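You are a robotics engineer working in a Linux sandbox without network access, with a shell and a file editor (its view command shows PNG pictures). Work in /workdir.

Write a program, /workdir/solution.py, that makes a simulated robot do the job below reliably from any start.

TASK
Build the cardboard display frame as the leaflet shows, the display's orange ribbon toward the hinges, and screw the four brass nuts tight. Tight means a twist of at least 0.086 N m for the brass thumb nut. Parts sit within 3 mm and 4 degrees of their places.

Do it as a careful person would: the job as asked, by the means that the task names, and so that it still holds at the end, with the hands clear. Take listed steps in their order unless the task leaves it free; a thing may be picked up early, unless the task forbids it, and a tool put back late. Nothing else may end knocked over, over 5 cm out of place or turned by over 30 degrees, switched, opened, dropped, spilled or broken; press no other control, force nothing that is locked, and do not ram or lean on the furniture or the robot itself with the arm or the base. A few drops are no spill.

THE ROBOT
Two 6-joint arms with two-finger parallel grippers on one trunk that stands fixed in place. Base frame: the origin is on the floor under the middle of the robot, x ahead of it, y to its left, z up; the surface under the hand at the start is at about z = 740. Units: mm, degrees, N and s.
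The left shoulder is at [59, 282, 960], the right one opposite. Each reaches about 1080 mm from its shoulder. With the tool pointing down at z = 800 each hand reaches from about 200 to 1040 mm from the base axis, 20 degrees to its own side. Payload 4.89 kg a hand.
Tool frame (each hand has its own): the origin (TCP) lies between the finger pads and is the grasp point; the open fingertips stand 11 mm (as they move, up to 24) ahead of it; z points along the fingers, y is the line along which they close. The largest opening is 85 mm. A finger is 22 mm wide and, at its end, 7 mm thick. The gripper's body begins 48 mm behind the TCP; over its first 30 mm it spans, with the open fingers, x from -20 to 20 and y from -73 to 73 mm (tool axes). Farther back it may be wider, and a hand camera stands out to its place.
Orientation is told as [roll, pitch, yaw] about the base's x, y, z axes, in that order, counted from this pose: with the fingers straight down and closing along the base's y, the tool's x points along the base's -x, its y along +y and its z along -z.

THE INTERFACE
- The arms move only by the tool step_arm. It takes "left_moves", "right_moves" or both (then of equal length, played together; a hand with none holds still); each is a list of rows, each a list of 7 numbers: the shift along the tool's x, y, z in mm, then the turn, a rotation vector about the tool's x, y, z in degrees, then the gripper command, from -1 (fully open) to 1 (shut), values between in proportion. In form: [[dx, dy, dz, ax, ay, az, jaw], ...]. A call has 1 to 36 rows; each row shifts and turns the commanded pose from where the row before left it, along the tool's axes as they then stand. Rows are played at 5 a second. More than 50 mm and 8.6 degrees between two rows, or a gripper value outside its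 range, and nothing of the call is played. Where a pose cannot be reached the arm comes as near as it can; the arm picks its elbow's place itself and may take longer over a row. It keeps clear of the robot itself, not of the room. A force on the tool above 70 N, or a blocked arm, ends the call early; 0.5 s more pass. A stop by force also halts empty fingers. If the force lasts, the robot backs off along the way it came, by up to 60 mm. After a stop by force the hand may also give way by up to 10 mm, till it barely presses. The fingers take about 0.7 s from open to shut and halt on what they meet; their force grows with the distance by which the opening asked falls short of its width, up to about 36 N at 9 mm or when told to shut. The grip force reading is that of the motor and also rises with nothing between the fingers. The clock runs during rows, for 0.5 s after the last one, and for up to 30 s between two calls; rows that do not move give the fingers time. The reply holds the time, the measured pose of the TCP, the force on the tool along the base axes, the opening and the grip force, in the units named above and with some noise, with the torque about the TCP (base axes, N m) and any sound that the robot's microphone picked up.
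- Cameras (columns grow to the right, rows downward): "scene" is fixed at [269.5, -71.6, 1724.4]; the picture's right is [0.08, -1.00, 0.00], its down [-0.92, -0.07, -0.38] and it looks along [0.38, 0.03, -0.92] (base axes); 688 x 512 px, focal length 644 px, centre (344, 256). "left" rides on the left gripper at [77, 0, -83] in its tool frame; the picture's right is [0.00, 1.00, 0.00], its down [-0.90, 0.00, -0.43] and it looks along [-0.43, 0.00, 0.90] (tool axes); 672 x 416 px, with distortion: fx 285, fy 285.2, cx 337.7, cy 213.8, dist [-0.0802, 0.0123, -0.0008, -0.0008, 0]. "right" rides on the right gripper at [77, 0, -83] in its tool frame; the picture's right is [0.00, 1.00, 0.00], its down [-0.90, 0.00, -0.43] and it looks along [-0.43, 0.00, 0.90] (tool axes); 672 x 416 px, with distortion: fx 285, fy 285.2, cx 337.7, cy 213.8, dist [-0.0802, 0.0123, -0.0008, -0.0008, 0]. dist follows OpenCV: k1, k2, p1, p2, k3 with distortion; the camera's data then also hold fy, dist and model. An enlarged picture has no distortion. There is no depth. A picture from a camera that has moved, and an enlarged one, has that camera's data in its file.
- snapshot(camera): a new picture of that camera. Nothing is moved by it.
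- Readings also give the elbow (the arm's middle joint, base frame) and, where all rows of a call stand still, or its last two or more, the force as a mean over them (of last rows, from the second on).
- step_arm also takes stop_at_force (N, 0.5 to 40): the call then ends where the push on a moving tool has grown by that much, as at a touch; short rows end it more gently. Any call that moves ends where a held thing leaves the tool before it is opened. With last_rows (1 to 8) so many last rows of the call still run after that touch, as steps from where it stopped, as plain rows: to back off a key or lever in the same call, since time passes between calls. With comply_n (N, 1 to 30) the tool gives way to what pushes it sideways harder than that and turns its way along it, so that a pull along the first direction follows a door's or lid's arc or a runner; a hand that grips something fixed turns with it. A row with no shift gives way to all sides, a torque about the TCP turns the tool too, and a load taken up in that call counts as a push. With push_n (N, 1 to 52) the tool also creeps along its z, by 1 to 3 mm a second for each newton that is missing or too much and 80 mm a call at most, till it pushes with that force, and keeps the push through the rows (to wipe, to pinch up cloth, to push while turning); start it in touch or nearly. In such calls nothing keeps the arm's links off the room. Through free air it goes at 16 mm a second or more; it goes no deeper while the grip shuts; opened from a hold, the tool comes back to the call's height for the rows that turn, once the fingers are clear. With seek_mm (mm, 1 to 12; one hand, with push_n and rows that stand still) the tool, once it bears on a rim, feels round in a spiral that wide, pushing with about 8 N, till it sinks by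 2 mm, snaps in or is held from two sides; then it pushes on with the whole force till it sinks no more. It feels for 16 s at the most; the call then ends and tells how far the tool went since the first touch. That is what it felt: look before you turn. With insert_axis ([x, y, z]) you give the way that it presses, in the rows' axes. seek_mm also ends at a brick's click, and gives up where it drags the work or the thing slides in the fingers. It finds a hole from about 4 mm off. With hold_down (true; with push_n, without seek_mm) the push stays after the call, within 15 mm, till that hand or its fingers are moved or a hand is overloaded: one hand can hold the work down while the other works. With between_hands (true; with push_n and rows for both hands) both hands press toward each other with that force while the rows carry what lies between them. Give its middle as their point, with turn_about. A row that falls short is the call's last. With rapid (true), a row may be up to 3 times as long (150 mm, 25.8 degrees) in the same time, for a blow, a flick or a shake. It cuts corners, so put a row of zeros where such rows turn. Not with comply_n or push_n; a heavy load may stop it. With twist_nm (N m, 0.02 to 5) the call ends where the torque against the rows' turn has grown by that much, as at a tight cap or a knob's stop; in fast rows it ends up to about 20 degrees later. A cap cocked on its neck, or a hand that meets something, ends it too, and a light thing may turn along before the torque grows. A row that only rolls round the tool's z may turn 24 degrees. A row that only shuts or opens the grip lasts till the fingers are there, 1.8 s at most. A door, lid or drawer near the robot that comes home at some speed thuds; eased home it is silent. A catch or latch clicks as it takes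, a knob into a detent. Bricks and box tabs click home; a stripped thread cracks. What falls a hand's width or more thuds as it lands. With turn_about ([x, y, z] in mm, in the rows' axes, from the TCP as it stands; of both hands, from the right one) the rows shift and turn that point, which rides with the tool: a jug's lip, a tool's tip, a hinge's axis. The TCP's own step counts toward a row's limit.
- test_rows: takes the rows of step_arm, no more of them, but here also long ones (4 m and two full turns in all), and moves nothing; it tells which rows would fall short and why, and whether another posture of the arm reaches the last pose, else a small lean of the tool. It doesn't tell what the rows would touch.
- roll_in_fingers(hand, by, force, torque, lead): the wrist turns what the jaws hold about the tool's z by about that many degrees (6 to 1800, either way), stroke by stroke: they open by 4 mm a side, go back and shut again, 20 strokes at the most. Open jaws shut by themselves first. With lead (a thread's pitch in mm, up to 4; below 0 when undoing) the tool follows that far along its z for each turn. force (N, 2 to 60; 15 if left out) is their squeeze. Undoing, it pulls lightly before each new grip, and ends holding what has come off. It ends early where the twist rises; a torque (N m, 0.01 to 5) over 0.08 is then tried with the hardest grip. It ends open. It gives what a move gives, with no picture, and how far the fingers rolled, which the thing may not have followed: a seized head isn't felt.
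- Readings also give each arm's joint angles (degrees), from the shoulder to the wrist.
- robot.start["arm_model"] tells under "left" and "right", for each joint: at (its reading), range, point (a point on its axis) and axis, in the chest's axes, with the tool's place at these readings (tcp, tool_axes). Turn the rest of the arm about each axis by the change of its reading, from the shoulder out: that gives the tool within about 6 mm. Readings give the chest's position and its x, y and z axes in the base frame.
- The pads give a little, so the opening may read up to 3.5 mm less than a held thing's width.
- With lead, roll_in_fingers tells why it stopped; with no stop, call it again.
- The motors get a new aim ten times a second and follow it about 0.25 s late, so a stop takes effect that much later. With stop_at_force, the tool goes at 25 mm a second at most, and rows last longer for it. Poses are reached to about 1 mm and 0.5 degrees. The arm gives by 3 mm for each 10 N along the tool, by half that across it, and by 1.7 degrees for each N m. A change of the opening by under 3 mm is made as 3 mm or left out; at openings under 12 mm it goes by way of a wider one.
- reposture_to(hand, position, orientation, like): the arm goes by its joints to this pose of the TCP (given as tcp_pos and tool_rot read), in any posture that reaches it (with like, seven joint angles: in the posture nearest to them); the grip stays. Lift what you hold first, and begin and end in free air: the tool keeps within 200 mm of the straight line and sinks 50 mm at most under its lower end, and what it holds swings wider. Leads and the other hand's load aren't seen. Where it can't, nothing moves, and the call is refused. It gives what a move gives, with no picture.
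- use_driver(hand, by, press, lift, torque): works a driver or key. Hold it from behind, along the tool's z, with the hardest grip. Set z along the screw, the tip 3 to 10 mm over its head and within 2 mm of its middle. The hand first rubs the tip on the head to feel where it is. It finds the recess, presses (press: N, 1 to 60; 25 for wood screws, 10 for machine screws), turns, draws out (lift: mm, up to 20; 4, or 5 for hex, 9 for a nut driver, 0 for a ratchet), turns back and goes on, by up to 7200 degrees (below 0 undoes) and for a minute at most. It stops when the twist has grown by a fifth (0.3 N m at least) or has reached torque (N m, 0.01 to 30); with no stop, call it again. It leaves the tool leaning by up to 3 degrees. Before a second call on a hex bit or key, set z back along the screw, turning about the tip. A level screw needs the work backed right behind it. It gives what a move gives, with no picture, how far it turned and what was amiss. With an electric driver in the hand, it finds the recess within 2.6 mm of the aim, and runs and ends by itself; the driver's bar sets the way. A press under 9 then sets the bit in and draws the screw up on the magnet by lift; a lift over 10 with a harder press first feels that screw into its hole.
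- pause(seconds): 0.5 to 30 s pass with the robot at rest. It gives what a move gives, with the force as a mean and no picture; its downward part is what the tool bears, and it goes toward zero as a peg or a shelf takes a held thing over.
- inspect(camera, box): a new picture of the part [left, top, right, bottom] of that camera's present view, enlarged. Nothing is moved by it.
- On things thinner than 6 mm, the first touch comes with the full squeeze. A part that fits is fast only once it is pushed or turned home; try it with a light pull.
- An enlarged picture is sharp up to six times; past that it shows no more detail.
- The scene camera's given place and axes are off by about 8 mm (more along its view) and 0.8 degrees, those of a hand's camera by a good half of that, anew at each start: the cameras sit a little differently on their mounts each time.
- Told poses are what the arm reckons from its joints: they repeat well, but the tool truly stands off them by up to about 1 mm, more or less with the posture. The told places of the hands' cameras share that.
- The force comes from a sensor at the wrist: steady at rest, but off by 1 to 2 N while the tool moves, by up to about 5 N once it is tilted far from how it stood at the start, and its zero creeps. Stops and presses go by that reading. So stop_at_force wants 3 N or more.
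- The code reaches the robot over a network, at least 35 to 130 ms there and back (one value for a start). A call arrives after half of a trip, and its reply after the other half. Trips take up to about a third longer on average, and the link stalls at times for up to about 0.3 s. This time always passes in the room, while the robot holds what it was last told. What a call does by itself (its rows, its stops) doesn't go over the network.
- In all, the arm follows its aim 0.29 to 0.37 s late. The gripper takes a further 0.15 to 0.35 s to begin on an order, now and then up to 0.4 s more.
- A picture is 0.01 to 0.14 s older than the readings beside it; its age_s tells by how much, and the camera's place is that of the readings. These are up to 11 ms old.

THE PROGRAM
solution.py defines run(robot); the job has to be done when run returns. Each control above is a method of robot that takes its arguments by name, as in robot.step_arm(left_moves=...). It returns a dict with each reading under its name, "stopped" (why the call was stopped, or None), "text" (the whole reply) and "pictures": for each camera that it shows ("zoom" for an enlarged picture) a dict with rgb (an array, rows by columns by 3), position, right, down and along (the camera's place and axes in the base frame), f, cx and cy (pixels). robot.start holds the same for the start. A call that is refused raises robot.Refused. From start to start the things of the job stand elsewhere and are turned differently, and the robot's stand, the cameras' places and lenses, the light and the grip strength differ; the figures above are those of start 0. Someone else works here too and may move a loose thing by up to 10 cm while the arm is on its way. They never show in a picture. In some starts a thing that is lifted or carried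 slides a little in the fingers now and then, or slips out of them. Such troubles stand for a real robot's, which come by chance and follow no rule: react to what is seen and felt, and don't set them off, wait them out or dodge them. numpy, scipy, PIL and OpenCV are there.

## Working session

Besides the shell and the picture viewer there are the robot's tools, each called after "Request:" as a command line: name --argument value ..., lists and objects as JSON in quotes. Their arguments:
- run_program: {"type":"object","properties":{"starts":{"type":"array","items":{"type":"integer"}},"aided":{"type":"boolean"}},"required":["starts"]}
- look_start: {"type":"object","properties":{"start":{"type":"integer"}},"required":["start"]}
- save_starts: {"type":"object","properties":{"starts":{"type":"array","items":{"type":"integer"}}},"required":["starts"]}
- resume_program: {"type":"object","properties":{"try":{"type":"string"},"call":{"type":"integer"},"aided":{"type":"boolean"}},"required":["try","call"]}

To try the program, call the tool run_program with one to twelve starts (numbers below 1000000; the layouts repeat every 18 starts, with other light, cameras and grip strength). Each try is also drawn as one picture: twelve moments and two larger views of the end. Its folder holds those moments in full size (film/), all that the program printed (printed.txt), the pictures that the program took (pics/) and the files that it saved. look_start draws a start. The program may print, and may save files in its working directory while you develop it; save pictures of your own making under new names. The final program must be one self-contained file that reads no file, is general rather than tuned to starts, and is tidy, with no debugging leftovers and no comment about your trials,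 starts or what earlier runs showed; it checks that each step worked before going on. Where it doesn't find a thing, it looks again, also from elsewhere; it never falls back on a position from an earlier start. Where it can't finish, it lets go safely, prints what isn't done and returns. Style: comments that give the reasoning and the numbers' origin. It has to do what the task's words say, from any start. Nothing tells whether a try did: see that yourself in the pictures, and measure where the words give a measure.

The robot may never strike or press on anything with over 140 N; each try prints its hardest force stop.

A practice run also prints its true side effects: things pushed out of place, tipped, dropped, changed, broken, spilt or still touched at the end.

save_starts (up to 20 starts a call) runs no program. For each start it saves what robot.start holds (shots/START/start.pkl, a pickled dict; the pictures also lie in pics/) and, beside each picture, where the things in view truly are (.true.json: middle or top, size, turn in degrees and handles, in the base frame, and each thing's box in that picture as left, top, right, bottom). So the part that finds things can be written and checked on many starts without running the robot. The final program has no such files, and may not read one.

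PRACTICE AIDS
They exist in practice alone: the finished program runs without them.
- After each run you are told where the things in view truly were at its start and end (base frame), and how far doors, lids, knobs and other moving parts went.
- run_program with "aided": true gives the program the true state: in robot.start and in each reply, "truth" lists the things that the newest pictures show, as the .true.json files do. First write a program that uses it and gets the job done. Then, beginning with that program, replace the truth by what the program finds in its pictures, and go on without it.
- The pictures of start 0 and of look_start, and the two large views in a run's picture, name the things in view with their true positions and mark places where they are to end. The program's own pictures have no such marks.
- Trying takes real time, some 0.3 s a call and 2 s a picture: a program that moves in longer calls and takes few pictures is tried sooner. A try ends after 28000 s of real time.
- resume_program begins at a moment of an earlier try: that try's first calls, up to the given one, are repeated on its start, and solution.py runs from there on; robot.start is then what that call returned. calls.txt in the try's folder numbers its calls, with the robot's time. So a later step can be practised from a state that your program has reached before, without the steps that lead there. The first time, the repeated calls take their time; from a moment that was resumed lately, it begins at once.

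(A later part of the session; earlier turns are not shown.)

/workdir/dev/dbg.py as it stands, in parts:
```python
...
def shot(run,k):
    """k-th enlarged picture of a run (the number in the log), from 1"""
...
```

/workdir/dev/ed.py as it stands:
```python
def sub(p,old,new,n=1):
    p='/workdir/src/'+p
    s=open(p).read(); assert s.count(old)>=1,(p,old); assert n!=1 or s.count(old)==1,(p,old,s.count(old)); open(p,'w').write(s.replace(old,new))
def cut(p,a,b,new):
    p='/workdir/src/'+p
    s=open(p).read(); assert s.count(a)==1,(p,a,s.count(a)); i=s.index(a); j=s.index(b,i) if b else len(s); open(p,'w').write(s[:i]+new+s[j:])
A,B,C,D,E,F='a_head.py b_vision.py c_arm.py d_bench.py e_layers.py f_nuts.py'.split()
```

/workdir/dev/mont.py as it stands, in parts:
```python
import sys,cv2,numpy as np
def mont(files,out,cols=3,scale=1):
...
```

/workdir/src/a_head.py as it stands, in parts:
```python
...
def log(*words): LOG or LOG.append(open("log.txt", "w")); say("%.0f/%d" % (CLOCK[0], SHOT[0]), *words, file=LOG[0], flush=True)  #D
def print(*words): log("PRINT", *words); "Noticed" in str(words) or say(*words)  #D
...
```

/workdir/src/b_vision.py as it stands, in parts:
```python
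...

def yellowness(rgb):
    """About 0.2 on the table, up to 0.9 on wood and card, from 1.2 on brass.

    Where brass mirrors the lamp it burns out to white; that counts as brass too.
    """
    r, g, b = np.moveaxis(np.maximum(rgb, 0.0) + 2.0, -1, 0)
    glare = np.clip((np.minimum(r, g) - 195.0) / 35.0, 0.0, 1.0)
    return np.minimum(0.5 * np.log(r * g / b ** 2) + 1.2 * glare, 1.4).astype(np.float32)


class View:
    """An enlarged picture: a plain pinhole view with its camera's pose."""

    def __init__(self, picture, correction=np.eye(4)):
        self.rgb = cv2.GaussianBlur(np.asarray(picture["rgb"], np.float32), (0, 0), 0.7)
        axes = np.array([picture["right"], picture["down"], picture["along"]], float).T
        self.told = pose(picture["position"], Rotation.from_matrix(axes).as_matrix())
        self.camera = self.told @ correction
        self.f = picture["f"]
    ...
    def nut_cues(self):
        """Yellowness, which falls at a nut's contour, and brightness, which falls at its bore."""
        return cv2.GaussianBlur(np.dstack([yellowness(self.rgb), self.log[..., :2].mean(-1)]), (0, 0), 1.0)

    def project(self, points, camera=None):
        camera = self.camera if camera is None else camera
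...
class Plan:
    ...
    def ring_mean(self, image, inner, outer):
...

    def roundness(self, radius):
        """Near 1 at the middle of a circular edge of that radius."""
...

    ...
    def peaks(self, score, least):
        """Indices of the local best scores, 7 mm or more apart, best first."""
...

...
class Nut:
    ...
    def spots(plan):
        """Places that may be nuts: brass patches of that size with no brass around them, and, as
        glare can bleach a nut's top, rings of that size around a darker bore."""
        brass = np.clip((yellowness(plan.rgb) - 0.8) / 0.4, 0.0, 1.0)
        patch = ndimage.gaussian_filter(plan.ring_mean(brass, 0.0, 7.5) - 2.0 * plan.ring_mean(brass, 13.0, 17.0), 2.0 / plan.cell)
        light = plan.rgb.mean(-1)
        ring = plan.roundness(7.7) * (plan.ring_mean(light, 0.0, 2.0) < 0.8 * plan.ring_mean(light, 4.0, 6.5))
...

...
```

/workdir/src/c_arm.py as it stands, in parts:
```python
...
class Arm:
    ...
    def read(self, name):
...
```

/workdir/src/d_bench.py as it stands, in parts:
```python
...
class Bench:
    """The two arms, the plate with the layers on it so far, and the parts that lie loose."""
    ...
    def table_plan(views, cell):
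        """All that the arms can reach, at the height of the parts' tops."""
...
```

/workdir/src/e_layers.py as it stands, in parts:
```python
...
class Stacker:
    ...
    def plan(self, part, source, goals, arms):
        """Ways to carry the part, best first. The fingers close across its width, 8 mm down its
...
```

View /workdir/view/a.png

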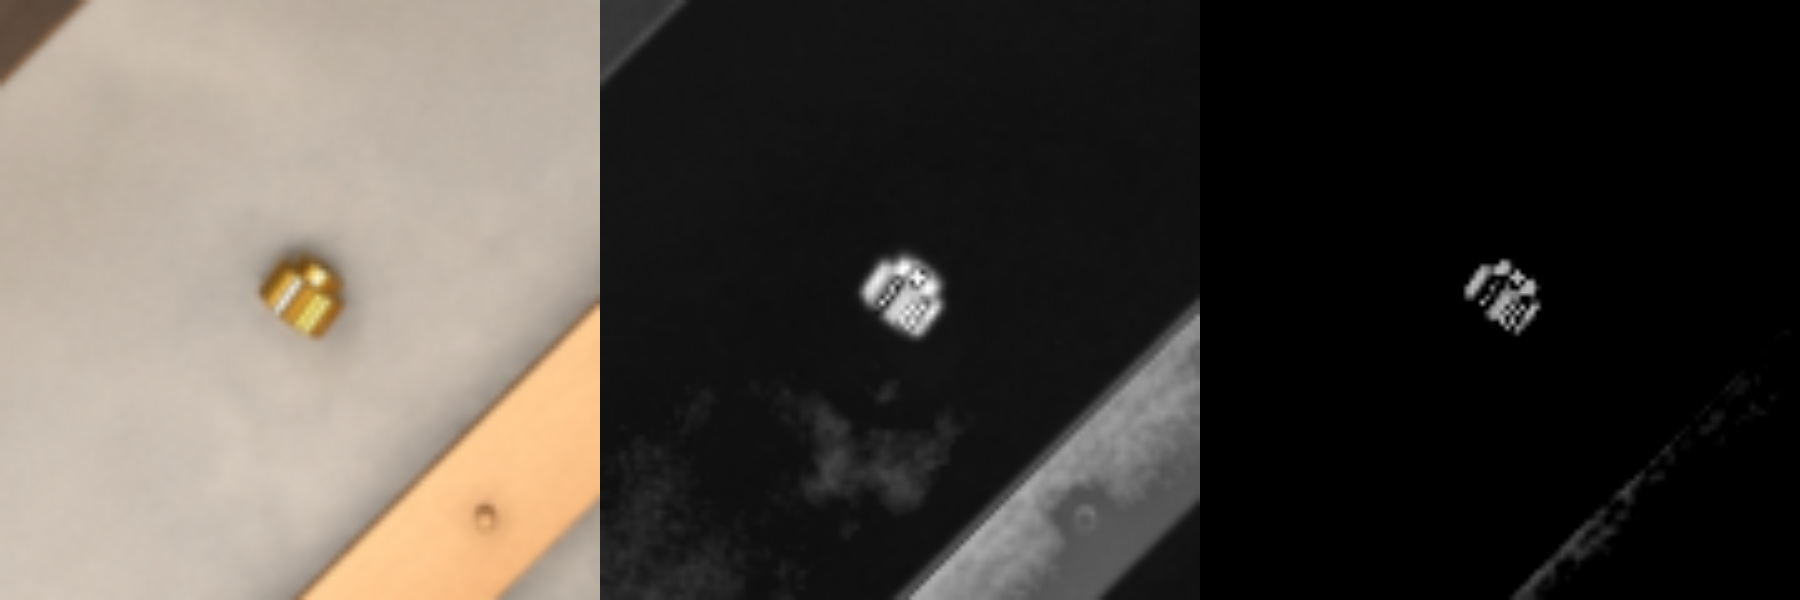

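```bash
cd /workdir; cat > /tmp/e.py <<'E'
exec(open('/workdir/dev/ed.py').read())
cut(B,'def yellowness(rgb):','class View:','''def yellowness(rgb, size):
    """About 0.2 on the table, up to 0.9 on wood and card, from 1.2 on brass.

    Where brass mirrors the lamp it burns out to white. So a glare that outshines its surroundings
    counts as brass too, if it is less than size pixels across.
    """
    r, g, b = np.moveaxis(np.maximum(rgb, 0.0) + 2.0, -1, 0)
    light = np.minimum(r, g)
    glare = np.clip((light - np.maximum(195.0, ndimage.grey_opening(light, size) + 15.0)) / 35.0, 0.0, 1.0)
    return np.minimum(0.5 * np.log(r * g / b ** 2) + 1.2 * glare, 1.4).astype(np.float32)


''')
sub(B,'''        """Yellowness, which falls at a nut's contour, and brightness, which falls at its bore."""
        return cv2.GaussianBlur(np.dstack([yellowness(self.rgb), self.log[..., :2].mean(-1)]), (0, 0), 1.0)''','''        """Yellowness, which falls at a nut's contour, and brightness, which falls at its bore.
        A nut takes up less than half of a picture's height."""
        yellow = yellowness(self.rgb, len(self.rgb) // 2)
        return cv2.GaussianBlur(np.dstack([yellow, self.log[..., :2].mean(-1)]), (0, 0), 1.0)''')
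sub(B,'''        brass = np.clip((yellowness(plan.rgb) - 0.8) / 0.4, 0.0, 1.0)
''','''        yellow = ndimage.grey_closing(yellowness(plan.rgb, int(20.0 / plan.cell)), int(4.0 / plan.cell))
        brass = np.clip((yellow - 0.8) / 0.4, 0.0, 1.0)
''')
E
python /tmp/e.py
cat > /tmp/a.py <<'E'
exec(open('/workdir/dev/dbg.py').read())
def score(plan):
    yellow = ndimage.grey_closing(yellowness(plan.rgb, 20), 4)
    brass = np.clip((yellow - 0.8) / 0.4, 0.0, 1.0)
    patch = ndimage.gaussian_filter(plan.ring_mean(brass, 0.0, 7.5) - 2.0 * plan.ring_mean(brass, 13.0, 17.0), 2.0 / plan.cell)
    light = plan.rgb.mean(-1)
    ring = plan.roundness(7.7) * (plan.ring_mean(light, 0.0, 2.0) < 0.8 * plan.ring_mean(light, 4.0, 6.5))
    return [(plan.points[i][:2].round().astype(int).tolist(),round(float(patch[i]),2),round(float(ring[i]),2)) for i in plan.peaks(np.maximum(patch, ring), 0.3)]
for run in ('026_start3','026_start0','026_start5','026_start8','026_start11','025_start2','025_start15'):
    L=[l for l in open(glob.glob(f'/workdir/runs/{run}')[0]+'/log.txt') if ' spots ' in l][:2]
    for l in L:
        k=int(l.split()[0].split('/')[1])
        for gain in (1,1.4):
            ps=[shot(run,j) for j in range(k-8,k+1)]
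            views=[View(dict(p,rgb=np.minimum(p['rgb']*gain,255))) for p in ps]
            if gain==1: print(run,l.strip())
            print('   ',gain,score(Bench.table_plan(views,1.0)))
E
python /tmp/a.py
```

```text
026_start3 380/129 spots [[926.0, 42.0], [684.0, -201.0], [703.0, -162.0], [631.0, -103.0], [1042.0, 178.0]]
    1 [([926, 42], 0.79, 0.77), ([684, -201], 0.65, 0.75), ([703, -162], 0.64, 0.73), ([631, -103], 0.6, 0.71), ([1140, 239], 0.6, 0.0), ([1042, 178], 0.16, 0.58), ([1077, 317], 0.57, 0.0), ([1038, 45], 0.51, 0.0), ([1018, 136], 0.5, 0.0), ([1089, 55], 0.5, 0.0), ([805, -130], 0.47, 0.0), ([849, -176], 0.46, 0.0), ([1006, 22], 0.45, -0.0), ([1107, 202], 0.45, -0.0), ([990, 263], 0.43, -0.0), ([1081, 194], 0.4, 0.0), ([1044, -203], 0.39, -0.0), ([983, 127], 0.37, -0.0), ([1043, 207], 0.36, 0.0), ([1047, 307], 0.36, -0.0), ([941, 210], 0.36, 0.0), ([1013, -176], 0.35, 0.0), ([1094, -43], 0.34, -0.0), ([985, 138], -0.17, 0.34), ([975, 237], -0.18, 0.33), ([1140, 379], 0.33, 0.0), ([1071, 57], 0.33, -0.0), ([1082, -127], -0.9, 0.32), ([1117, 343], -0.17, 0.32), ([821, -147], 0.32, 0.0), ([1133, 362], -0.29, 0.31), ([953, 116], 0.31, 0.0), ([1140, 11], 0.31, -0.0), ([850, -215], 0.31, 0.0), ([921, 129], 0.31, 0.0)]
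    1.4 [([1140, 236], 0.8, 0.0), ([926, 42], 0.79, 0.77), ([917, -399], 0.74, 0.0), ([1140, 74], 0.73, -0.0), ([856, -187], 0.64, 0.0), ([758, -438], 0.63, -0.0), ([789, -116], 0.62, 0.0), ([1044, 46], 0.62, 0.0), ([955, 390], 0.62, 0.0), ([959, -391], 0.6, 0.0), ([932, -108], 0.6, 0.0), ([683, -201], 0.38, 0.58), ([1042, 178], 0.35, 0.58), ([936, -369], 0.56, -0.0), ([703, -162], 0.36, 0.56), ([919, 123], 0.56, -0.0), ([1086, 382], 0.55, 0.0), ([893, 234], 0.52, 0.0), ([568, -315], 0.52, -0.0), ([878, 267], 0.51, 0.0), ([1107, 207], 0.51, 0.0), ([852, 197], 0.51, 0.0), ([631, -104], 0.25, 0.51), ([621, 210], 0.49, 0.0), ([546, 133], 0.47, 0.0), ([1027, -279], 0.46, -0.04), ([911, 205], 0.45, 0.0), ([904, 346], 0.44, 0.0), ([944, 270], 0.43, 0.0), ([1044, -204], 0.41, -0.0), ([801, 250], 0.41, 0.0), ([785, 18], 0.41, -0.0), ([471, 92], 0.39, 0.0), ([889, 330], 0.39, -0.0), ([612, -283], 0.39, -0.0), ([1060, 218], 0.39, 0.0), ([733, 67], 0.39, -0.0), ([749, 203], 0.39, 0.0), ([986, 129], 0.38, -0.0), ([895, -301], 0.38, 0.0), ([1023, 453], 0.37, 0.0), ([551, 9], 0.37, 0.0), ([1014, -177], 0.35, -0.0), ([702, -107], 0.35, 0.0), ([1019, 187], 0.34, 0.0), ([851, 295], 0.34, 0.0), ([975, 237], -0.2, 0.34), ([827, 275], 0.33, 0.0), ([866, -41], 0.33, 0.0), ([1140, 11], 0.33, -0.0), ([595, 82], 0.32, 0.0), ([1117, 343], -0.38, 0.32), ([1117, 356], 0.32, -0.0), ([666, 284], 0.32, 0.0), ([1132, 362], -0.63, 0.32), ([1012, -383], 0.32, 0.0), ([1064, 52], 0.32, -0.0), ([566, 112], 0.31, 0.0), ([882, -20], 0.31, 0.0), ([1140, 167], 0.31, 0.0), ([671, 159], 0.31, 0.0), ([661, 169], 0.3, 0.0), ([651, 179], 0.3, 0.0), ([1095, 284], 0.3, -0.0), ([1108, 249], 0.3, -0.0)]
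026_start3 640/192 spots [[1042.0, 178.0]]
    1 [([659, 41], 0.76, 0.88), ([703, 86], 0.75, 0.86), ([759, -57], 0.79, 0.83), ([1140, 239], 0.6, 0.0), ([1042, 178], 0.16, 0.58), ([1077, 317], 0.57, 0.0), ([634, -107], 0.57, 0.0), ([1018, 136], 0.52, 0.0), ([1038, 45], 0.51, 0.0), ([1089, 55], 0.49, 0.0), ([1006, 21], 0.47, 0.0), ([805, -131], 0.46, 0.0), ([850, -176], 0.46, 0.0), ([1107, 202], 0.45, -0.0), ([982, 126], 0.43, -0.0), ([990, 263], 0.42, -0.0), ([1042, 208], 0.4, 0.0), ([1044, -203], 0.39, -0.0), ([1081, 194], 0.39, 0.0), ([1047, 306], 0.37, -0.0), ([1013, -176], 0.35, 0.0), ([941, 210], 0.35, 0.0), ([1095, -43], 0.34, -0.0), ([985, 138], -0.2, 0.34), ([1140, 378], 0.34, 0.0), ([1071, 57], 0.33, -0.0), ([971, 241], -0.12, 0.32), ([921, 129], 0.32, 0.0), ([945, 114], 0.32, 0.0), ([822, -148], 0.31, 0.0), ([1140, 11], 0.31, -0.0), ([1082, -127], -0.9, 0.31), ([1117, 343], -0.17, 0.3), ([1133, 362], -0.29, 0.3), ([849, -216], 0.3, 0.0)]
    1.4 [([659, 41], 0.79, 0.85), ([702, 85], 0.82, 0.68), ([758, -56], 0.81, 0.57), ([1140, 236], 0.8, 0.0), ([917, -399], 0.74, 0.0), ([1140, 74], 0.72, -0.0), ([856, -187], 0.65, 0.0), ([758, -438], 0.65, -0.0), ([1044, 46], 0.63, 0.0), ([634, -108], 0.62, 0.0), ([955, 390], 0.61, 0.0), ([789, -116], 0.61, 0.0), ([932, -107], 0.6, 0.0), ([959, -391], 0.6, 0.0), ([1042, 178], 0.36, 0.57), ([935, -368], 0.57, -0.05), ([919, 123], 0.56, -0.0), ([1107, 207], 0.55, 0.0), ([1086, 382], 0.54, 0.0), ([567, -315], 0.53, -0.0), ([893, 234], 0.52, 0.0), ([852, 197], 0.51, 0.0), ([878, 267], 0.51, 0.0), ([621, 210], 0.49, 0.0), ([546, 133], 0.47, 0.0), ([1027, -279], 0.46, -0.05), ([911, 205], 0.44, 0.0), ([904, 346], 0.44, 0.0), ([944, 270], 0.43, 0.0), ([1044, -204], 0.42, -0.0), ([1060, 218], 0.42, 0.0), ([801, 250], 0.41, 0.0), ([1023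, 453], 0.4, 0.0), ([986, 129], 0.4, -0.0), ([889, 330], 0.39, -0.0), ([471, 92], 0.39, 0.0), ([734, 67], 0.39, -0.0), ([777, 25], 0.39, -0.0), ([748, 203], 0.38, 0.0), ([895, -301], 0.38, 0.0), ([613, -283], 0.37, -0.0), ([551, 10], 0.36, 0.0), ([1014, -177], 0.35, -0.0), ([1019, 187], 0.35, 0.0), ([866, -41], 0.35, 0.0), ([851, 295], 0.34, 0.0), ([702, -107], 0.34, 0.0), ([827, 275], 0.33, 0.0), ([975, 237], -0.2, 0.33), ([972, 248], 0.32, -0.0), ([1140, 11], 0.32, -0.0), ([666, 284], 0.32, 0.0), ([594, 83], 0.32, 0.0), ([566, 112], 0.32, 0.0), ([1011, -383], 0.32, 0.0), ([1140, 167], 0.32, 0.0), ([1064, 52], 0.31, -0.0), ([1132, 362], -0.66, 0.31), ([671, 159], 0.31, 0.0), ([1117, 343], -0.39, 0.31), ([651, 179], 0.3, 0.0), ([662, 168], 0.3, 0.0), ([1095, 284], 0.3, -0.0), ([1117, 356], 0.3, -0.0)]
026_start0 347/147 spots [[674.0, -93.0], [544.0, 366.0], [742.0, 135.0], [531.0, -94.0], [912.0, 334.0]]
    1 [([674, -93], 0.73, 0.88), ([544, 366], 0.82, 0.83), ([742, 135], 0.8, 0.81), ([531, -94], 0.67, 0.81), ([885, 166], 0.61, -0.0), ([912, 334], 0.28, 0.61), ([1067, 9], 0.54, 0.0), ([966, 211], 0.51, 0.0), ([1140, 40], 0.49, 0.0), ([1095, 443], -0.4, 0.48), ([1054, 198], -0.56, 0.46), ([912, 193], 0.45, 0.0), ([1073, 429], -0.09, 0.4), ([891, 288], 0.4, 0.0), ([976, 108], 0.39, -0.0), ([1140, 287], 0.39, 0.0), ([955, 96], 0.39, 0.0), ([1062, 191], -0.46, 0.39), ([1043, 275], 0.39, 0.0), ([632, 70], 0.38, -0.0), ([852, 270], 0.38, -0.0), ([1018, 139], -0.66, 0.38), ([615, 87], 0.37, -0.0), ([918, 181], -0.51, 0.37), ([949, 212], 0.37, 0.0), ([1077, 173], -0.77, 0.37), ([855, 416], 0.37, -0.0), ([944, 485], 0.36, 0.0), ([963, -45], -0.71, 0.36), ([754, 467], -0.27, 0.36), ([998, -86], -0.24, 0.35), ([946, -146], 0.1, 0.35), ([1036, 138], 0.35, 0.0), ([978, -62], -0.77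, 0.34), ([855, 284], -0.26, 0.34), ([977, 366], 0.34, -0.0), ([939, -140], 0.34, -0.0), ([955, 204], -0.59, 0.33), ([835, 389], -0.05, 0.33), ([1029, 222], 0.01, 0.33), ([1036, 214], -0.04, 0.33), ([1062, 347], 0.33, -0.0), ([850, 401], -0.19, 0.32), ([784, 277], 0.32, 0.0), ([778, 346], 0.31, 0.0), ([1022, 251], 0.3, 0.0), ([1118, 457], -0.23, 0.3)]
    1.4 [([674, -93], 0.77, 0.85), ([544, 366], 0.79, 0.84), ([742, 135], 0.8, 0.81), ([531, -94], 0.67, 0.73), ([964, 520], 0.72, 0.0), ([1042, 460], 0.66, 0.0), ([883, 165], 0.63, -0.0), ([912, 334], -0.42, 0.62), ([663, 379], 0.62, 0.0), ([943, 484], 0.59, 0.0), ([891, 288], 0.56, 0.0), ([414, -290], 0.54, 0.0), ([982, 109], 0.54, 0.0), ([1063, 7], 0.53, 0.0), ([574, -471], 0.53, 0.0), ([755, 374], 0.53, 0.0), ([318, -445], 0.53, 0.0), ([738, 407], 0.52, 0.0), ([825, 389], 0.52, -0.0), ([562, 220], 0.51, 0.0), ([485, 142], 0.5, 0.0), ([509, 273], 0.5, 0.0), ([434, 193], 0.49, 0.0), ([869, 21], 0.48, 0.0), ([913, 193], 0.48, 0.0), ([1140, 41], 0.47, 0.0), ([1095, 443], -1.26, 0.47), ([966, 210], 0.47, 0.0), ([1054, 198], -0.53, 0.46), ([821, 307], 0.46, 0.0), ([1060, 430], 0.45, -0.0), ([683, 403], 0.44, 0.0), ([799, -63], 0.44, 0.0), ([1082, 162], 0.44, -0.0), ([342, 169], 0.44, 0.0), ([954, 93], 0.42, 0.0), ([770, 498], 0.42, 0.0), ([741, -14], 0.42, 0.0), ([1022, 129], 0.42, 0.0), ([1073, 429], -0.56, 0.42), ([740, 467], 0.41, 0.0), ([911, 468], 0.41, -0.0), ([783, 520], 0.41, 0.0), ([848, 38], 0.4, 0.0), ([819, 110], 0.4, 0.0), ([813, 69], 0.4, 0.0), ([806, 419], 0.39, 0.0), ([332, -465], 0.39, 0.0), ([640, 268], 0.39, 0.0), ([948, 212], 0.38, 0.0), ([1044, 274], 0.38, -0.0), ([708, -22], 0.38, 0.0), ([908, 34], 0.38, 0.0), ([1077, 173], -0.71, 0.37), ([781, -48], 0.37, 0.0), ([632, 70], 0.36, -0.0), ([777, 471], 0.36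, 0.0), ([939, -140], 0.36, -0.0), ([789, -241], 0.36, 0.0), ([854, 415], 0.36, -0.0), ([855, 285], -0.57, 0.35), ([359, 150], 0.35, 0.0), ([615, 87], 0.35, -0.0), ([998, -86], -0.27, 0.35), ([897, 314], 0.35, 0.0), ([275, 103], 0.35, -0.0), ([797, -97], 0.35, 0.0), ([441, 69], 0.35, 0.0), ([754, 468], -0.53, 0.34), ([1027, 221], 0.02, 0.34), ([1036, 214], -0.01, 0.34), ([624, -520], 0.33, 0.0), ([1098, 53], 0.33, 0.0), ([918, 182], -0.45, 0.33), ([978, -63], -0.88, 0.32), ([1118, 456], -0.6, 0.32), ([868, 284], 0.32, 0.0), ([794, 349], -1.17, 0.32), ([1064, 185], -0.22, 0.32), ([524, -292], 0.32, 0.0), ([832, -310], 0.31, 0.0), ([469, 158], 0.31, 0.0), ([961, -520], 0.3, 0.0), ([927, -220], 0.3, 0.0), ([536, 246], 0.3, 0.0), ([990, 184], 0.3, -0.0), ([729, -3], 0.3, 0.0), ([1140, 426], 0.3, 0.0), ([1062, 347], 0.3, -0.0), ([1003, 120], 0.3, 0.0), ([850, 401], -0.67, 0.3)]
026_start5 370/130 spots [[363.0, 74.0], [656.0, -209.0], [907.0, -46.0], [627.0, -115.0], [907.0, 276.0]]
    1 [([363, 74], 0.62, 0.9), ([656, -209], 0.62, 0.85), ([907, -46], 0.74, 0.85), ([627, -115], 0.73, 0.0), ([907, 276], 0.43, 0.58), ([1050, 142], -0.1, 0.45), ([1067, 385], -0.0, 0.44), ([656, 68], 0.39, -0.0), ([672, 51], 0.38, -0.0), ([967, -194], 0.12, 0.38), ([1025, 166], 0.01, 0.36), ([1048, 371], 0.0, 0.34), ([751, 408], 0.0, 0.34), ([970, 475], -0.0, 0.34), ([837, 328], -0.0, 0.34), ([1059, 129], -0.06, 0.34), ([1020, -135], -0.19, 0.33), ([1033, 158], 0.02, 0.33), ([1023, 84], -0.02, 0.33), ([1133, 300], -0.0, 0.32), ([1074, 118], -0.16, 0.31), ([859, 227], 0.01, 0.31), ([955, 455], -0.0, 0.3), ([955, -183], 0.12, 0.3)]
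    1.4 [([363, 74], 0.72, 0.89), ([907, -46], 0.74, 0.85), ([656, -209], 0.67, 0.74), ([647, -520], 0.74, 0.0), ([1111, 312], 0.69, 0.0), ([1015, 402], 0.68, -0.0), ([922, 491], 0.62, 0.0), ([796, 482], 0.62, 0.0), ([928, 139], 0.59, 0.0), ([907, 276], 0.32, 0.59), ([1079, 105], 0.58, 0.0), ([1080, -41], 0.57, 0.0), ([860, 217], 0.57, -0.0), ([386, -486], 0.57, 0.0), ([1020, -520], 0.57, -0.0), ([781, 287], 0.53, -0.0), ([992, 55], 0.53, 0.0), ([804, 358], 0.53, 0.0), ([627, -116], 0.52, 0.0), ([724, 272], 0.52, 0.0), ([799, 204], 0.51, -0.0), ([741, 347], 0.51, 0.0), ([760, 315], 0.51, 0.0), ([588, 171], 0.51, 0.0), ([965, 313], 0.5, 0.0), ([771, -167], 0.5, 0.0), ([1140, -101], 0.49, -0.0), ([541, 219], 0.48, 0.0), ([1140, 312], 0.48, 0.0), ([847, -90], 0.46, 0.0), ([510, 96], 0.46, 0.0), ([742, 412], 0.45, 0.0), ([1052, 381], 0.44, -0.0), ([670, 321], 0.44, 0.0), ([365, -372], 0.44, 0.0), ([1140, 19], 0.43, 0.0), ([1067, 385], -0.9, 0.42), ([885, 283], 0.42, 0.0), ([961, -189], 0.41, -0.0), ([895, 405], 0.4, 0.0), ([1026, 74], 0.4, 0.0), ([754, 431], 0.39, 0.0), ([805, 0], 0.39, 0.0), ([766, -202], 0.39, 0.0), ([887, -82], 0.39, 0.0), ([813, 286], 0.38, 0.0), ([684, -120], 0.38, 0.0), ([384, 104], 0.37, 0.0), ([672, 51], 0.37, -0.0), ([656, 68], 0.37, -0.0), ([797, -39], 0.37, 0.0), ([833, 341], 0.37, -0.0), ([1050, 143], -0.06, 0.36), ([712, 52], 0.35, -0.0), ([930, -161], 0.35, 0.0), ([1025, 166], 0.12, 0.35), ([692, 349], 0.35, 0.0), ([1059, 129], -0.42, 0.34), ([1048, 371], -0.11, 0.34), ([837, 328], -0.21, 0.34), ([970, 475], -1.01, 0.33), ([1020, -135], -0.28, 0.33), ([945, 148], 0.32, -0.0), ([1033, 158], 0.06, 0.32), ([1133, 300], -0.37, 0.32), ([832, -75], 0.32, 0.0), ([955, 468], 0.31, -0.0), ([955, 455], -0.32, 0.31), ([568, 192], 0.31, 0.0), ([707, -102],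 0.31, 0.0), ([1012, 177], 0.31, 0.0), ([1074, 118], -0.15, 0.3), ([967, 36], 0.3, -0.0), ([1120, 4], 0.3, 0.0)]
026_start8 342/127 spots [[687.0, -179.0], [605.0, -87.0], [613.0, -217.0], [502.0, -113.0], [977.0, 141.0]]
    1 [([687, -179], 0.67, 0.85), ([605, -87], 0.72, 0.84), ([613, -217], 0.7, 0.83), ([502, -113], 0.65, 0.79), ([929, -23], 0.67, -0.0), ([1140, -151], 0.66, 0.0), ([1026, 287], 0.64, 0.0), ([977, 141], -0.22, 0.59), ([1018, 15], 0.58, 0.0), ([949, 98], 0.58, 0.0), ([1140, 144], 0.54, 0.0), ([1109, -118], 0.53, -0.0), ([732, 210], 0.53, 0.0), ([1021, -88], 0.52, 0.0), ([1104, 72], 0.52, 0.0), ([823, 196], 0.52, 0.0), ([928, 227], 0.51, -0.0), ([811, 228], 0.5, 0.0), ([1046, 168], 0.5, -0.0), ([761, -153], 0.5, 0.0), ([1105, -7], -0.5, 0.5), ([961, 2], 0.5, 0.0), ([1140, -103], 0.48, 0.0), ([808, -201], 0.47, 0.0), ([818, 287], 0.47, 0.0), ([991, 274], 0.47, -0.0), ([1140, 299], 0.46, 0.0), ([910, 85], 0.46, -0.0), ([755, 231], 0.43, 0.0), ([852, 316], 0.41, 0.0), ([914, 98], -0.38, 0.4), ([1063, -72], 0.39, 0.0), ([954, 251], 0.39, -0.0), ([874, 173], 0.38, 0.0), ([890, 347], 0.37, -0.0), ([896, 201], 0.37, -0.0), ([856, 289], 0.37, 0.0), ([968, 417], 0.36, 0.0), ([434, -519], -0.0, 0.36), ([1127, -34], -0.75, 0.36), ([1063, -61], -0.48, 0.36), ([977, 176], 0.36, 0.0), ([1039, 444], 0.35, -0.0), ([1140, 219], 0.35, -0.0), ([927, 96], 0.35, 0.0), ([833, 288], -0.57, 0.35), ([1070, 327], 0.35, -0.0), ([1113, -21], -0.32, 0.34), ([1067, 314], -0.42, 0.34), ([999, 17], 0.34, 0.0), ([959, 123], 0.34, 0.0), ([1006, 9], -0.61, 0.34), ([992, -100], 0.33, 0.0), ([1078, 48], 0.33, 0.0), ([983, 430], 0.33, 0.0), ([1081, 19], 0.03, 0.32), ([808, -239], 0.32, 0.0), ([906, 204], -0.18, 0.32), ([1127, -46], 0.32, -0.0), ([843, 166], 0.32, 0.0), ([1039, -15], 0.32, -0.0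), ([965, -10], -0.47, 0.31), ([796, 262], 0.31, -0.0), ([1090, 331], -0.89, 0.31), ([860, 167], -0.75, 0.31), ([1071, 198], -0.75, 0.31), ([776, -168], 0.31, 0.0), ([1089, 11], -0.06, 0.3), ([1041, -210], -0.29, 0.3)]
    1.4 [([687, -179], 0.69, 0.77), ([605, -87], 0.26, 0.75), ([398, -193], 0.7, 0.0), ([445, -411], 0.7, 0.0), ([1140, -153], 0.68, -0.0), ([502, -113], 0.66, 0.64), ([612, -217], 0.54, 0.65), ([742, -143], 0.64, 0.0), ([814, -211], 0.64, 0.0), ([730, 209], 0.63, 0.0), ([1037, 352], 0.63, 0.0), ([870, -427], 0.6, -0.02), ([928, -24], 0.6, -0.0), ([1140, 145], 0.59, 0.0), ([977, 141], 0.02, 0.59), ([379, -364], 0.58, 0.0), ([891, -131], 0.57, 0.0), ([493, -363], 0.57, -0.0), ([810, 229], 0.56, 0.0), ([823, 196], 0.55, 0.0), ([994, -235], 0.55, 0.0), ([1133, -520], 0.54, 0.0), ([507, -302], 0.54, 0.0), ([1108, -118], 0.53, -0.0), ([1126, 465], 0.52, 0.0), ([336, -160], 0.52, -0.0), ([964, -338], 0.51, -0.0), ([483, 74], 0.5, 0.0), ([466, -455], 0.5, 0.0), ([825, -66], 0.5, 0.0), ([1140, -264], 0.5, -0.0), ([1122, 254], 0.49, 0.0), ([1105, -7], -0.11, 0.49), ([1140, -76], 0.48, 0.0), ([565, 144], 0.48, 0.0), ([947, 97], 0.48, 0.0), ([962, 3], 0.48, 0.0), ([1140, 225], 0.47, 0.0), ([882, 123], 0.47, 0.0), ([1140, 299], 0.46, 0.0), ([462, -317], 0.46, 0.0), ([880, 235], 0.45, 0.0), ([411, -504], 0.45, -0.0), ([1058, -36], 0.44, 0.0), ([1036, -11], 0.42, 0.0), ([819, 288], 0.41, 0.0), ([434, -287], 0.4, 0.0), ([1014, 433], 0.4, -0.0), ([1019, 14], 0.39, 0.0), ([850, 315], 0.39, 0.0), ([414, -266], 0.39, 0.0), ([324, -13], 0.38, 0.0), ([692, 125], 0.38, 0.0), ([830, -360], 0.38, 0.0), ([477, -48], 0.38, 0.0), ([384, 47], 0.37, -0.0), ([878, -520], 0.37, 0.0), ([1039, 445], 0.37, -0.0), ([790, 463], 0.37, 0.0), ([527, 19], 0.37, 0.0), ([914, 98], -0.33, 0.37), ([434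, -519], -0.0, 0.36), ([833, 288], -0.54, 0.36), ([649, -520], 0.36, 0.0), ([1098, -520], 0.36, -0.0), ([961, 122], 0.35, 0.0), ([1066, -49], 0.35, -0.0), ([755, -95], 0.35, 0.0), ([332, -188], 0.35, -0.0), ([856, 289], 0.35, 0.0), ([757, 235], 0.34, 0.0), ([981, -262], 0.34, -0.0), ([1113, -21], -0.02, 0.33), ([611, 87], 0.33, 0.0), ([1140, -104], 0.33, 0.0), ([891, 349], 0.33, 0.0), ([506, 45], 0.32, 0.0), ([914, 88], 0.32, -0.0), ([909, 225], 0.32, 0.0), ([635, -495], 0.32, 0.0), ([1127, -34], -0.69, 0.32), ([906, 204], -0.23, 0.31), ([860, 167], -1.03, 0.31), ([435, -506], -0.03, 0.31), ([1090, 331], -1.21, 0.3), ([1021, -186], -0.87, 0.3), ([1108, 71], 0.3, -0.0), ([1067, 313], -0.47, 0.3)]
< truncated lines 16-17 >
...], 0.47, 0.0), ([991, 274], 0.47, -0.0), ([1140, 299], 0.46, 0.0), ([910, 85], 0.46, -0.0), ([755, 231], 0.43, 0.0), ([852, 316], 0.41, 0.0), ([435, -498], -0.0, 0.4), ([914, 98], -0.39, 0.4), ([954, 251], 0.38, -0.0), ([1063, -72], 0.38, 0.0), ([874, 173], 0.38, 0.0), ([896, 201], 0.37, -0.0), ([890, 347], 0.37, -0.0), ([856, 289], 0.37, 0.0), ([433, -514], -0.0, 0.37), ([968, 417], 0.36, 0.0), ([992, -100], 0.36, 0.0), ([1127, -34], -0.76, 0.36), ([1070, 327], 0.36, -0.0), ([977, 176], 0.36, 0.0), ([928, 97], 0.35, 0.0), ([1039, 444], 0.35, -0.0), ([1063, -61], -0.5, 0.35), ([1140, 219], 0.35, -0.0), ([833, 288], -0.57, 0.34), ([1113, -21], -0.33, 0.34), ([1067, 314], -0.41, 0.34), ([999, 17], 0.34, 0.0), ([463, -496], 0.0, 0.34), ([1006, 9], -0.61, 0.33), ([959, 123], 0.33, 0.0), ([435, -485], -0.0, 0.33), ([983, 430], 0.33, 0.0), ([1081, 19], 0.03, 0.32), ([843, 166], 0.32, 0.0), ([808, -239], 0.32, 0.0), ([1078, 48], 0.32, 0.0), ([1039, -15], 0.32, -0.0), ([1127, -46], 0.31, -0.0), ([796, 262], 0.31, -0.0), ([965, -10], -0.47, 0.31), ([860, 168],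 -0.67, 0.31), ([1090, 331], -0.89, 0.31), ([1071, 198], -0.75, 0.31), ([780, -172], 0.3, 0.0), ([1090, 11], -0.0, 0.3), ([1021, -186], -0.88, 0.3)]
    1.4 [([654, 26], 0.84, 0.68), ([763, 90], 0.73, 0.81), ([445, -411], 0.7, 0.0), ([398, -193], 0.68, 0.0), ([1140, -153], 0.67, -0.0), ([502, -113], 0.65, 0.64), ([612, -217], 0.56, 0.65), ([742, -143], 0.64, 0.0), ([814, -211], 0.64, 0.0), ([730, 209], 0.63, 0.0), ([1037, 352], 0.63, 0.0), ([928, -24], 0.6, -0.0), ([870, -427], 0.6, -0.02), ([1140, 145], 0.59, 0.0), ([977, 141], 0.01, 0.59), ([891, -131], 0.58, 0.0), ([379, -364], 0.58, 0.0), ([493, -363], 0.58, -0.0), ([810, 229], 0.56, 0.0), ([823, 196], 0.55, 0.0), ([994, -235], 0.54, 0.0), ([1133, -520], 0.54, 0.0), ([1108, -119], 0.53, 0.0), ([507, -302], 0.53, 0.0), ([1126, 465], 0.53, 0.0), ([336, -160], 0.52, -0.0), ([964, -338], 0.51, -0.0), ([451, -509], 0.5, 0.0), ([825, -66], 0.5, 0.0), ([483, 74], 0.49, 0.0), ([1122, 254], 0.49, 0.0), ([1105, -7], -0.12, 0.48), ([1140, -77], 0.48, 0.0), ([565, 144], 0.48, 0.0), ([963, 3], 0.48, 0.0), ([1140, -264], 0.48, -0.0), ([882, 123], 0.47, 0.0), ([947, 97], 0.46, 0.0), ([1140, 299], 0.46, 0.0), ([1140, 225], 0.46, 0.0), ([462, -317], 0.45, 0.0), ([880, 234], 0.45, 0.0), ([1058, -36], 0.43, 0.0), ([1036, -11], 0.42, 0.0), ([819, 288], 0.41, 0.0), ([434, -287], 0.4, 0.0), ([435, -498], -0.34, 0.4), ([414, -266], 0.39, 0.0), ([1019, 14], 0.39, 0.0), ([849, 315], 0.38, 0.0), ([324, -13], 0.38, 0.0), ([692, 125], 0.38, 0.0), ([830, -360], 0.38, 0.0), ([477, -48], 0.38, 0.0), ([790, 463], 0.38, 0.0), ([878, -520], 0.37, 0.0), ([433, -514], -0.54, 0.37), ([1039, 445], 0.37, -0.0), ([384, 47], 0.37, -0.0), ([914, 98], -0.32, 0.37), ([332, -188], 0.37, -0.0), ([527, 19], 0.36, 0.0), ([961, 122], 0.36, 0.0), ([833, 288], -0.54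, 0.36), ([856, 289], 0.36, 0.0), ([1098, -520], 0.35, -0.0), ([1066, -49], 0.35, -0.0), ([463, -496], -0.45, 0.35), ([649, -520], 0.35, 0.0), ([757, 235], 0.34, 0.0), ([981, -262], 0.34, -0.0), ([435, -485], -0.06, 0.34), ([1108, 71], 0.34, -0.0), ([1113, -21], -0.02, 0.33), ([611, 87], 0.33, 0.0), ([1140, -104], 0.33, 0.0), ([914, 88], 0.33, -0.0), ([1014, 433], 0.33, -0.0), ([909, 224], 0.33, 0.0), ([891, 349], 0.32, 0.0), ([506, 45], 0.32, 0.0), ([1127, -34], -0.69, 0.32), ([906, 204], -0.23, 0.32), ([860, 167], -1.02, 0.31), ([635, -495], 0.31, 0.0), ([1021, -186], -0.86, 0.31), ([463, -486], -0.1, 0.3), ([1067, 313], -0.47, 0.3), ([583, 122], 0.3, 0.0), ([1090, 331], -1.2, 0.3)]
026_start11 422/177 spots [[643.0, 328.0], [838.0, 134.0], [575.0, -19.0], [676.0, -117.0], [286.0, 20.0], [913.0, 316.0]]
    1 [([643, 328], 0.78, 0.89), ([838, 134], 0.79, 0.87), ([575, -19], 0.76, 0.84), ([676, -117], 0.74, 0.82), ([286, 20], -0.0, 0.8), ([913, 316], 0.62, 0.0), ([281, -58], 0.51, 0.0), ([1095, 381], -0.0, 0.44), ([1037, 155], 0.0, 0.4), ([1073, 372], -0.0, 0.38), ([963, -133], 0.37, -0.0), ([1044, 140], -0.0, 0.37), ([1012, 491], -0.0, 0.36), ([1024, -79], -0.27, 0.35), ([854, 381], -0.0, 0.34), ([1058, 126], 0.0, 0.33), ([641, 146], 0.33, -0.0), ([606, 164], -0.0, 0.32), ([1004, -55], -0.83, 0.32), ([633, 154], 0.32, -0.0), ([1029, 164], -0.0, 0.32), ([999, 106], 0.15, 0.31), ([1057, 295], 0.31, -0.0), ([782, 475], -0.0, 0.31), ([983, 506], 0.31, 0.0), ([1012, 182], -0.0, 0.31), ([688, 104], 0.31, -0.0), ([965, 421], -0.1, 0.3)]
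    1.4 [([643, 328], 0.78, 0.9), ([838, 134], 0.79, 0.88), ([575, -19], 0.18, 0.81), ([286, 20], 0.12, 0.8), ([337, -143], 0.74, 0.0), ([1140, -33], 0.71, 0.01), ([676, -117], 0.64, 0.67), ([310, -152], 0.65, 0.0), ([282, -59], 0.64, 0.0), ([953, 452], 0.64, 0.0), ([1088, 16], 0.61, 0.0), ([917, 315], -0.03, 0.56), ([913, 181], 0.54, 0.0), ([859, -28], 0.54, 0.0), ([1060, 113], 0.53, 0.0), ([692, 411], 0.53, 0.0), ([965, 87], 0.52, 0.0), ([521, 287], 0.52, 0.0), ([967, 520], 0.52, -0.0), ([572, 232], 0.52, 0.0), ([784, -108], 0.51, 0.0), ([696, 99], 0.49, -0.0), ([643, 147], 0.49, -0.0), ([688, 106], 0.49, -0.0), ([777, 386], 0.48, 0.0), ([634, 155], 0.48, -0.0), ([1140, 70], 0.46, 0.0), ([510, 2], 0.46, 0.0), ([980, 335], 0.45, 0.0), ([860, 272], 0.44, 0.0), ([1095, 381], -1.13, 0.44), ([471, 28], 0.44, 0.0), ([768, 476], 0.43, 0.0), ([963, -133], 0.43, -0.0), ([521, 20], 0.42, -0.0), ([830, 422], 0.41, -0.0), ([764, 420], 0.41, 0.0), ([1073, 372], -0.42, 0.4), ([1037, 155], -0.06, 0.4), ([812, 520], 0.4, -0.0), ([797, 275], 0.39, -0.0), ([797, 501], 0.39, 0.0), ([815, 62], 0.39, 0.0), ([778, -145], 0.38, 0.0), ([899, -21], 0.38, 0.0), ([1126, 302], 0.38, 0.0), ([999, 96], 0.37, 0.0), ([926, 444], 0.37, -0.0), ([1010, 490], -1.16, 0.36), ([808, 22], 0.36, 0.0), ([550, -21], 0.36, 0.0), ([1024, -79], -0.35, 0.35), ([1043, 140], -0.52, 0.35), ([363, 169], 0.35, 0.0), ([854, 381], -0.51, 0.35), ([489, 161], 0.35, 0.0), ([454, 197], 0.35, 0.0), ([651, 277], 0.34, 0.0), ([1045, 410], 0.34, -0.0), ([802, 474], 0.34, 0.0), ([590, -42], 0.34, 0.0), ([471, 179], 0.33, 0.0), ([713, 429], 0.33, 0.0), ([932, -105], 0.33, 0.0), ([1058, 126], 0.01, 0.32), ([749, 455], 0.32, -0.0), ([782, 475], -0.65, 0.32), ([1029, 164], 0.04, 0.31), ([823, 8], 0.31, 0.0), ([1012, 182], 0.16, 0.31),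 ([695, -61], 0.31, 0.0), ([757, -83], 0.31, 0.0), ([717, -44], 0.31, 0.0), ([543, 263], 0.31, 0.0), ([554, 252], 0.31, 0.0), ([731, -57], 0.31, 0.0), ([1057, 295], 0.3, -0.0), ([965, 421], 0.02, 0.3), ([1139, 390], -0.3, 0.3)]
025_start2 312/127 spots [[489.0, -187.0], [633.0, -225.0], [648.0, -290.0], [274.0, -238.0], [632.0, -326.0]]
    1 [([489, -187], 0.53, 0.82), ([633, -225], 0.53, 0.78), ([648, -290], 0.55, 0.76), ([274, -238], 0.0, 0.72), ([632, -326], 0.55, 0.7), ([891, 132], 0.34, 0.51), ([365, -154], -0.0, 0.45), ([220, 8], 0.0, 0.45), ([339, -30], -0.0, 0.41), ([970, -342], 0.1, 0.38), ([723, -124], 0.37, -0.0), ([1020, 238], -0.0, 0.36), ([1003, -259], -0.81, 0.36), ([1023, -12], 0.0, 0.36), ([826, 189], -0.0, 0.35), ([1034, -25], -0.0, 0.34), ([1000, 14], -0.0, 0.34), ([1023, -283], -0.22, 0.33), ([1003, -72], -0.1, 0.32), ([747, 275], -0.0, 0.32), ([1046, -38], 0.0, 0.31)]
    1.4 [([274, -238], 0.03, 0.73), ([489, -187], 0.59, 0.71), ([632, -226], 0.56, 0.7), ([1092, -191], 0.68, 0.0), ([648, -290], 0.59, 0.61), ([632, -326], 0.53, 0.58), ([1062, 163], 0.56, 0.0), ([1140, -242], 0.54, -0.0), ([776, 337], 0.54, 0.0), ([919, -10], 0.53, 0.0), ([980, -101], 0.53, 0.0), ([891, 132], -0.13, 0.52), ([850, 310], 0.5, 0.0), ([854, 71], 0.5, -0.0), ([569, 84], 0.49, 0.0), ([1051, -50], 0.49, 0.0), ([671, -73], 0.48, -0.0), ([872, -236], 0.48, 0.0), ([971, 268], 0.48, -0.0), ([820, -191], 0.47, 0.0), ([365, -154], -0.0, 0.46), ([220, 8], 0.0, 0.46), ([685, 188], 0.46, 0.0), ([723, -123], 0.46, -0.0), ([715, -116], 0.46, -0.0), ([761, 179], 0.45, 0.0), ([743, 214], 0.45, 0.0), ([528, -35], 0.44, 0.0), ([1009, -81], 0.43, 0.0), ([798, 224], 0.43, -0.0), ([1082, 127], 0.43, -0.0), ([339, -30], -0.0, 0.42), ([963, -336], 0.42, -0.0), ([803, -321], 0.41, 0.0), ([1140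, -138], 0.41, 0.0), ([781, 149], 0.41, -0.0), ([964, 159], 0.4, 0.0), ([737, 275], 0.4, 0.0), ([800, -357], 0.39, 0.0), ([824, -151], 0.38, 0.0), ([712, -281], 0.38, 0.0), ([1023, -12], -0.11, 0.37), ([912, -227], 0.37, 0.0), ([690, 74], 0.37, 0.0), ([917, 287], 0.36, -0.0), ([611, -234], 0.36, -0.0), ([942, 7], 0.36, -0.0), ([872, 270], 0.36, -0.0), ([937, 167], 0.36, 0.0), ([826, 189], -0.34, 0.36), ([752, 303], 0.35, -0.0), ([934, -309], 0.35, 0.0), ([1034, -25], -0.32, 0.35), ([1000, 14], 0.09, 0.35), ([1020, 238], -1.11, 0.35), ([611, 34], 0.34, 0.0), ([748, -273], 0.34, 0.0), ([1055, 221], 0.33, 0.0), ([1046, -38], -0.44, 0.33), ([1023, -283], -0.29, 0.33), ([747, 275], -0.42, 0.33), ([720, 243], 0.33, -0.0), ([564, -165], 0.33, -0.0), ([1004, -259], -0.78, 0.33), ([852, -219], 0.32, 0.0), ([958, -119], 0.32, -0.0), ([804, 59], 0.32, 0.0), ([519, -148], 0.31, 0.0), ([586, 64], 0.31, 0.0), ([698, 209], 0.3, 0.0), ([776, -297], 0.3, 0.0)]
025_start2 340/144 spots [[436.0, -156.0], [633.0, -225.0], [648.0, -290.0], [274.0, -238.0], [632.0, -326.0]]
    1 [([436, -156], 0.31, 0.89), ([633, -225], 0.53, 0.78), ([648, -290], 0.55, 0.75), ([274, -238], 0.0, 0.73), ([632, -326], 0.55, 0.71), ([891, 132], 0.32, 0.5), ([220, 8], 0.0, 0.45), ([365, -154], -0.0, 0.44), ([339, -30], 0.0, 0.42), ([722, -123], 0.38, -0.0), ([970, -342], 0.1, 0.37), ([1003, -259], -0.82, 0.36), ([1023, -12], -0.0, 0.36), ([1034, -25], -0.0, 0.35), ([1020, 238], -0.0, 0.35), ([999, 13], -0.0, 0.34), ([826, 189], -0.0, 0.34), ([1003, -72], -0.12, 0.33), ([747, 275], -0.0, 0.32), ([1023, -283], -0.22, 0.31), ([1046, -38], 0.0, 0.31), ([908, 254], 0.0, 0.3)]
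    1.4 [([436, -156], 0.68, 0.87), ([274, -238], 0.03, 0.73), ([632, -226], 0.57, 0.69), ([1093, -191], 0.66, -0.0), ([632, -326], 0.56, 0.61), ([648, -290], 0.57, 0.59), ([1140, -242], 0.56, -0.0), ([1062, 163], 0.56, 0.0), ([776, 337], 0.55, 0.0), ([919, -10], 0.55, 0.0), ([855, 72], 0.54, -0.0), ([980, -101], 0.53, 0.0), ([850, 310], 0.51, 0.0), ([891, 132], -0.17, 0.51), ([1051, -50], 0.51, 0.0), ([568, 85], 0.49, 0.0), ([872, -236], 0.49, 0.0), ([671, -73], 0.49, -0.0), ([971, 268], 0.48, -0.0), ([820, -191], 0.47, 0.0), ([220, 8], 0.0, 0.46), ([715, -116], 0.46, -0.0), ([723, -123], 0.46, -0.0), ([761, 179], 0.45, 0.0), ([365, -154], -0.0, 0.45), ([743, 214], 0.45, 0.0), ([527, -35], 0.44, 0.0), ([1082, 127], 0.43, -0.0), ([339, -30], 0.0, 0.43), ([963, -336], 0.42, -0.0), ([803, -321], 0.42, 0.0), ([798, 224], 0.42, -0.0), ([1008, -81], 0.42, 0.0), ([684, 188], 0.41, 0.0), ([1140, -138], 0.41, 0.0), ([737, 275], 0.4, 0.0), ([800, -357], 0.39, 0.0), ([611, -234], 0.38, -0.0), ([824, -151], 0.38, 0.0), ([712, -281], 0.38, 0.0), ([964, 159], 0.37, 0.0), ([1023, -12], -0.13, 0.37), ([872, 270], 0.37, -0.0), ([912, -227], 0.37, 0.0), ([753, 304], 0.37, 0.0), ([690, 74], 0.37, 0.0), ([781, 149], 0.36, -0.0), ([1034, -25], -0.32, 0.36), ([934, -309], 0.35, 0.0), ([826, 189], -0.36, 0.35), ([1000, 14], 0.1, 0.35), ([1020, 238], -1.11, 0.34), ([748, -273], 0.34, 0.0), ([1046, -38], -0.43, 0.33), ([918, 287], 0.33, -0.0), ([698, 208], 0.33, 0.0), ([937, 167], 0.33, 0.0), ([610, 35], 0.33, 0.0), ([1055, 221], 0.33, 0.0), ([747, 275], -0.41, 0.33), ([852, -219], 0.32, 0.0), ([958, -119], 0.32, -0.0), ([1004, -259], -0.78, 0.32), ([1023, -283], -0.29, 0.32), ([563, -164], 0.31, 0.0), ([820, 209], 0.31, 0.0), ([803, 60], 0.31, 0.0), ([587, 63], 0.31, 0.0), ([788, -308], 0.3, 0.0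), ([720, 243], 0.3, -0.0), ([583, -208], 0.3, -0.0)]
025_start15 367/130 spots [[628.0, -106.0], [642.0, -83.0], [558.0, -79.0], [748.0, -201.0], [992.0, 290.0]]
    1 [([628, -106], 0.7, 0.89), ([642, -83], 0.62, 0.88), ([558, -79], 0.67, 0.87), ([748, -201], 0.74, 0.85), ([992, 290], 0.24, 0.59), ([1044, 169], 0.42, 0.0), ([756, 37], 0.4, -0.0), ([1129, 149], -0.14, 0.39), ([738, 56], 0.39, -0.0), ([1090, -127], -0.21, 0.36), ([1038, -187], 0.1, 0.36), ([1055, -86], -0.76, 0.36), ([918, 351], -0.06, 0.36), ([933, 249], -0.11, 0.35), ([839, 432], -0.15, 0.34), ([1087, 470], -0.1, 0.33), ([1050, 74], 0.33, -0.0), ([985, 157], 0.32, 0.0), ([1070, -103], -0.78, 0.32), ([993, 147], -0.29, 0.31), ([1091, 97], -0.34, 0.31)]
    1.4 [([642, -83], 0.62, 0.83), ([628, -106], 0.74, 0.83), ([558, -79], 0.68, 0.8), ([747, -201], 0.77, 0.73), ([304, -309], 0.64, 0.0), ([995, 159], 0.63, 0.0), ([992, 290], 0.11, 0.59), ([1126, 396], 0.56, 0.0), ([1140, 142], 0.55, 0.05), ([865, 233], 0.55, -0.0), ([1053, 74], 0.55, 0.0), ([834, -187], 0.53, 0.0), ([1035, 491], 0.53, 0.0), ([820, 376], 0.52, 0.0), ([905, -104], 0.51, 0.0), ([836, 344], 0.51, 0.0), ([659, 166], 0.49, 0.0), ([741, 358], 0.48, 0.0), ([1059, 319], 0.48, 0.0), ([1140, 439], 0.46, 0.0), ([889, 380], 0.46, 0.0), ([768, 508], 0.44, 0.0), ([344, -334], 0.44, 0.0), ([287, -412], 0.43, 0.0), ([619, 215], 0.42, 0.0), ([795, 305], 0.42, 0.0), ([466, -234], 0.41, -0.0), ([1140, 315], 0.41, 0.0), ([661, -441], 0.4, 0.0), ([1093, 88], 0.4, 0.0), ([756, 37], 0.4, -0.0), ([1129, 149], -0.19, 0.39), ([848, 455], 0.39, 0.0), ([738, 56], 0.39, -0.0), ([833, -224], 0.39, 0.0), ([404, -416], 0.38, 0.0), ([741, 206], 0.37, 0.0), ([556, -227], 0.37, 0.0), ([945, -96], 0.37, 0.0), ([859, -19], 0.37, -0.0), ([295, -359], 0.37, 0.0), ([1024, 426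], 0.37, 0.0), ([1090, -127], -0.28, 0.37), ([855, 315], 0.36, 0.0), ([831, 438], 0.36, -0.0), ([934, 241], 0.36, -0.0), ([933, 249], -0.12, 0.36), ([502, -269], 0.36, -0.0), ([1031, -181], 0.35, -0.0), ([1102, 177], 0.34, 0.0), ([865, -69], 0.34, 0.0), ([917, 350], -0.28, 0.34), ([1056, -86], -0.72, 0.33), ([995, 415], 0.33, -0.0), ([639, -10], 0.33, 0.0), ([745, -148], 0.32, 0.0), ([605, 17], 0.32, 0.0), ([900, 499], 0.32, 0.0), ([1113, 166], 0.01, 0.32), ([596, 8], 0.32, 0.0), ([316, -440], 0.32, 0.0), ([919, 368], 0.31, 0.0), ([853, -58], 0.31, 0.0), ([633, 198], 0.31, 0.0), ([882, -84], 0.31, 0.0), ([768, 384], 0.31, 0.0), ([1083, 472], -1.02, 0.31), ([1016, 167], 0.31, -0.0), ([818, -173], 0.31, 0.0), ([803, -160], 0.3, 0.0), ([767, -128], 0.3, 0.0), ([782, -141], 0.3, 0.0), ([1067, 453], -0.43, 0.3), ([967, 299], 0.3, 0.0)]
```

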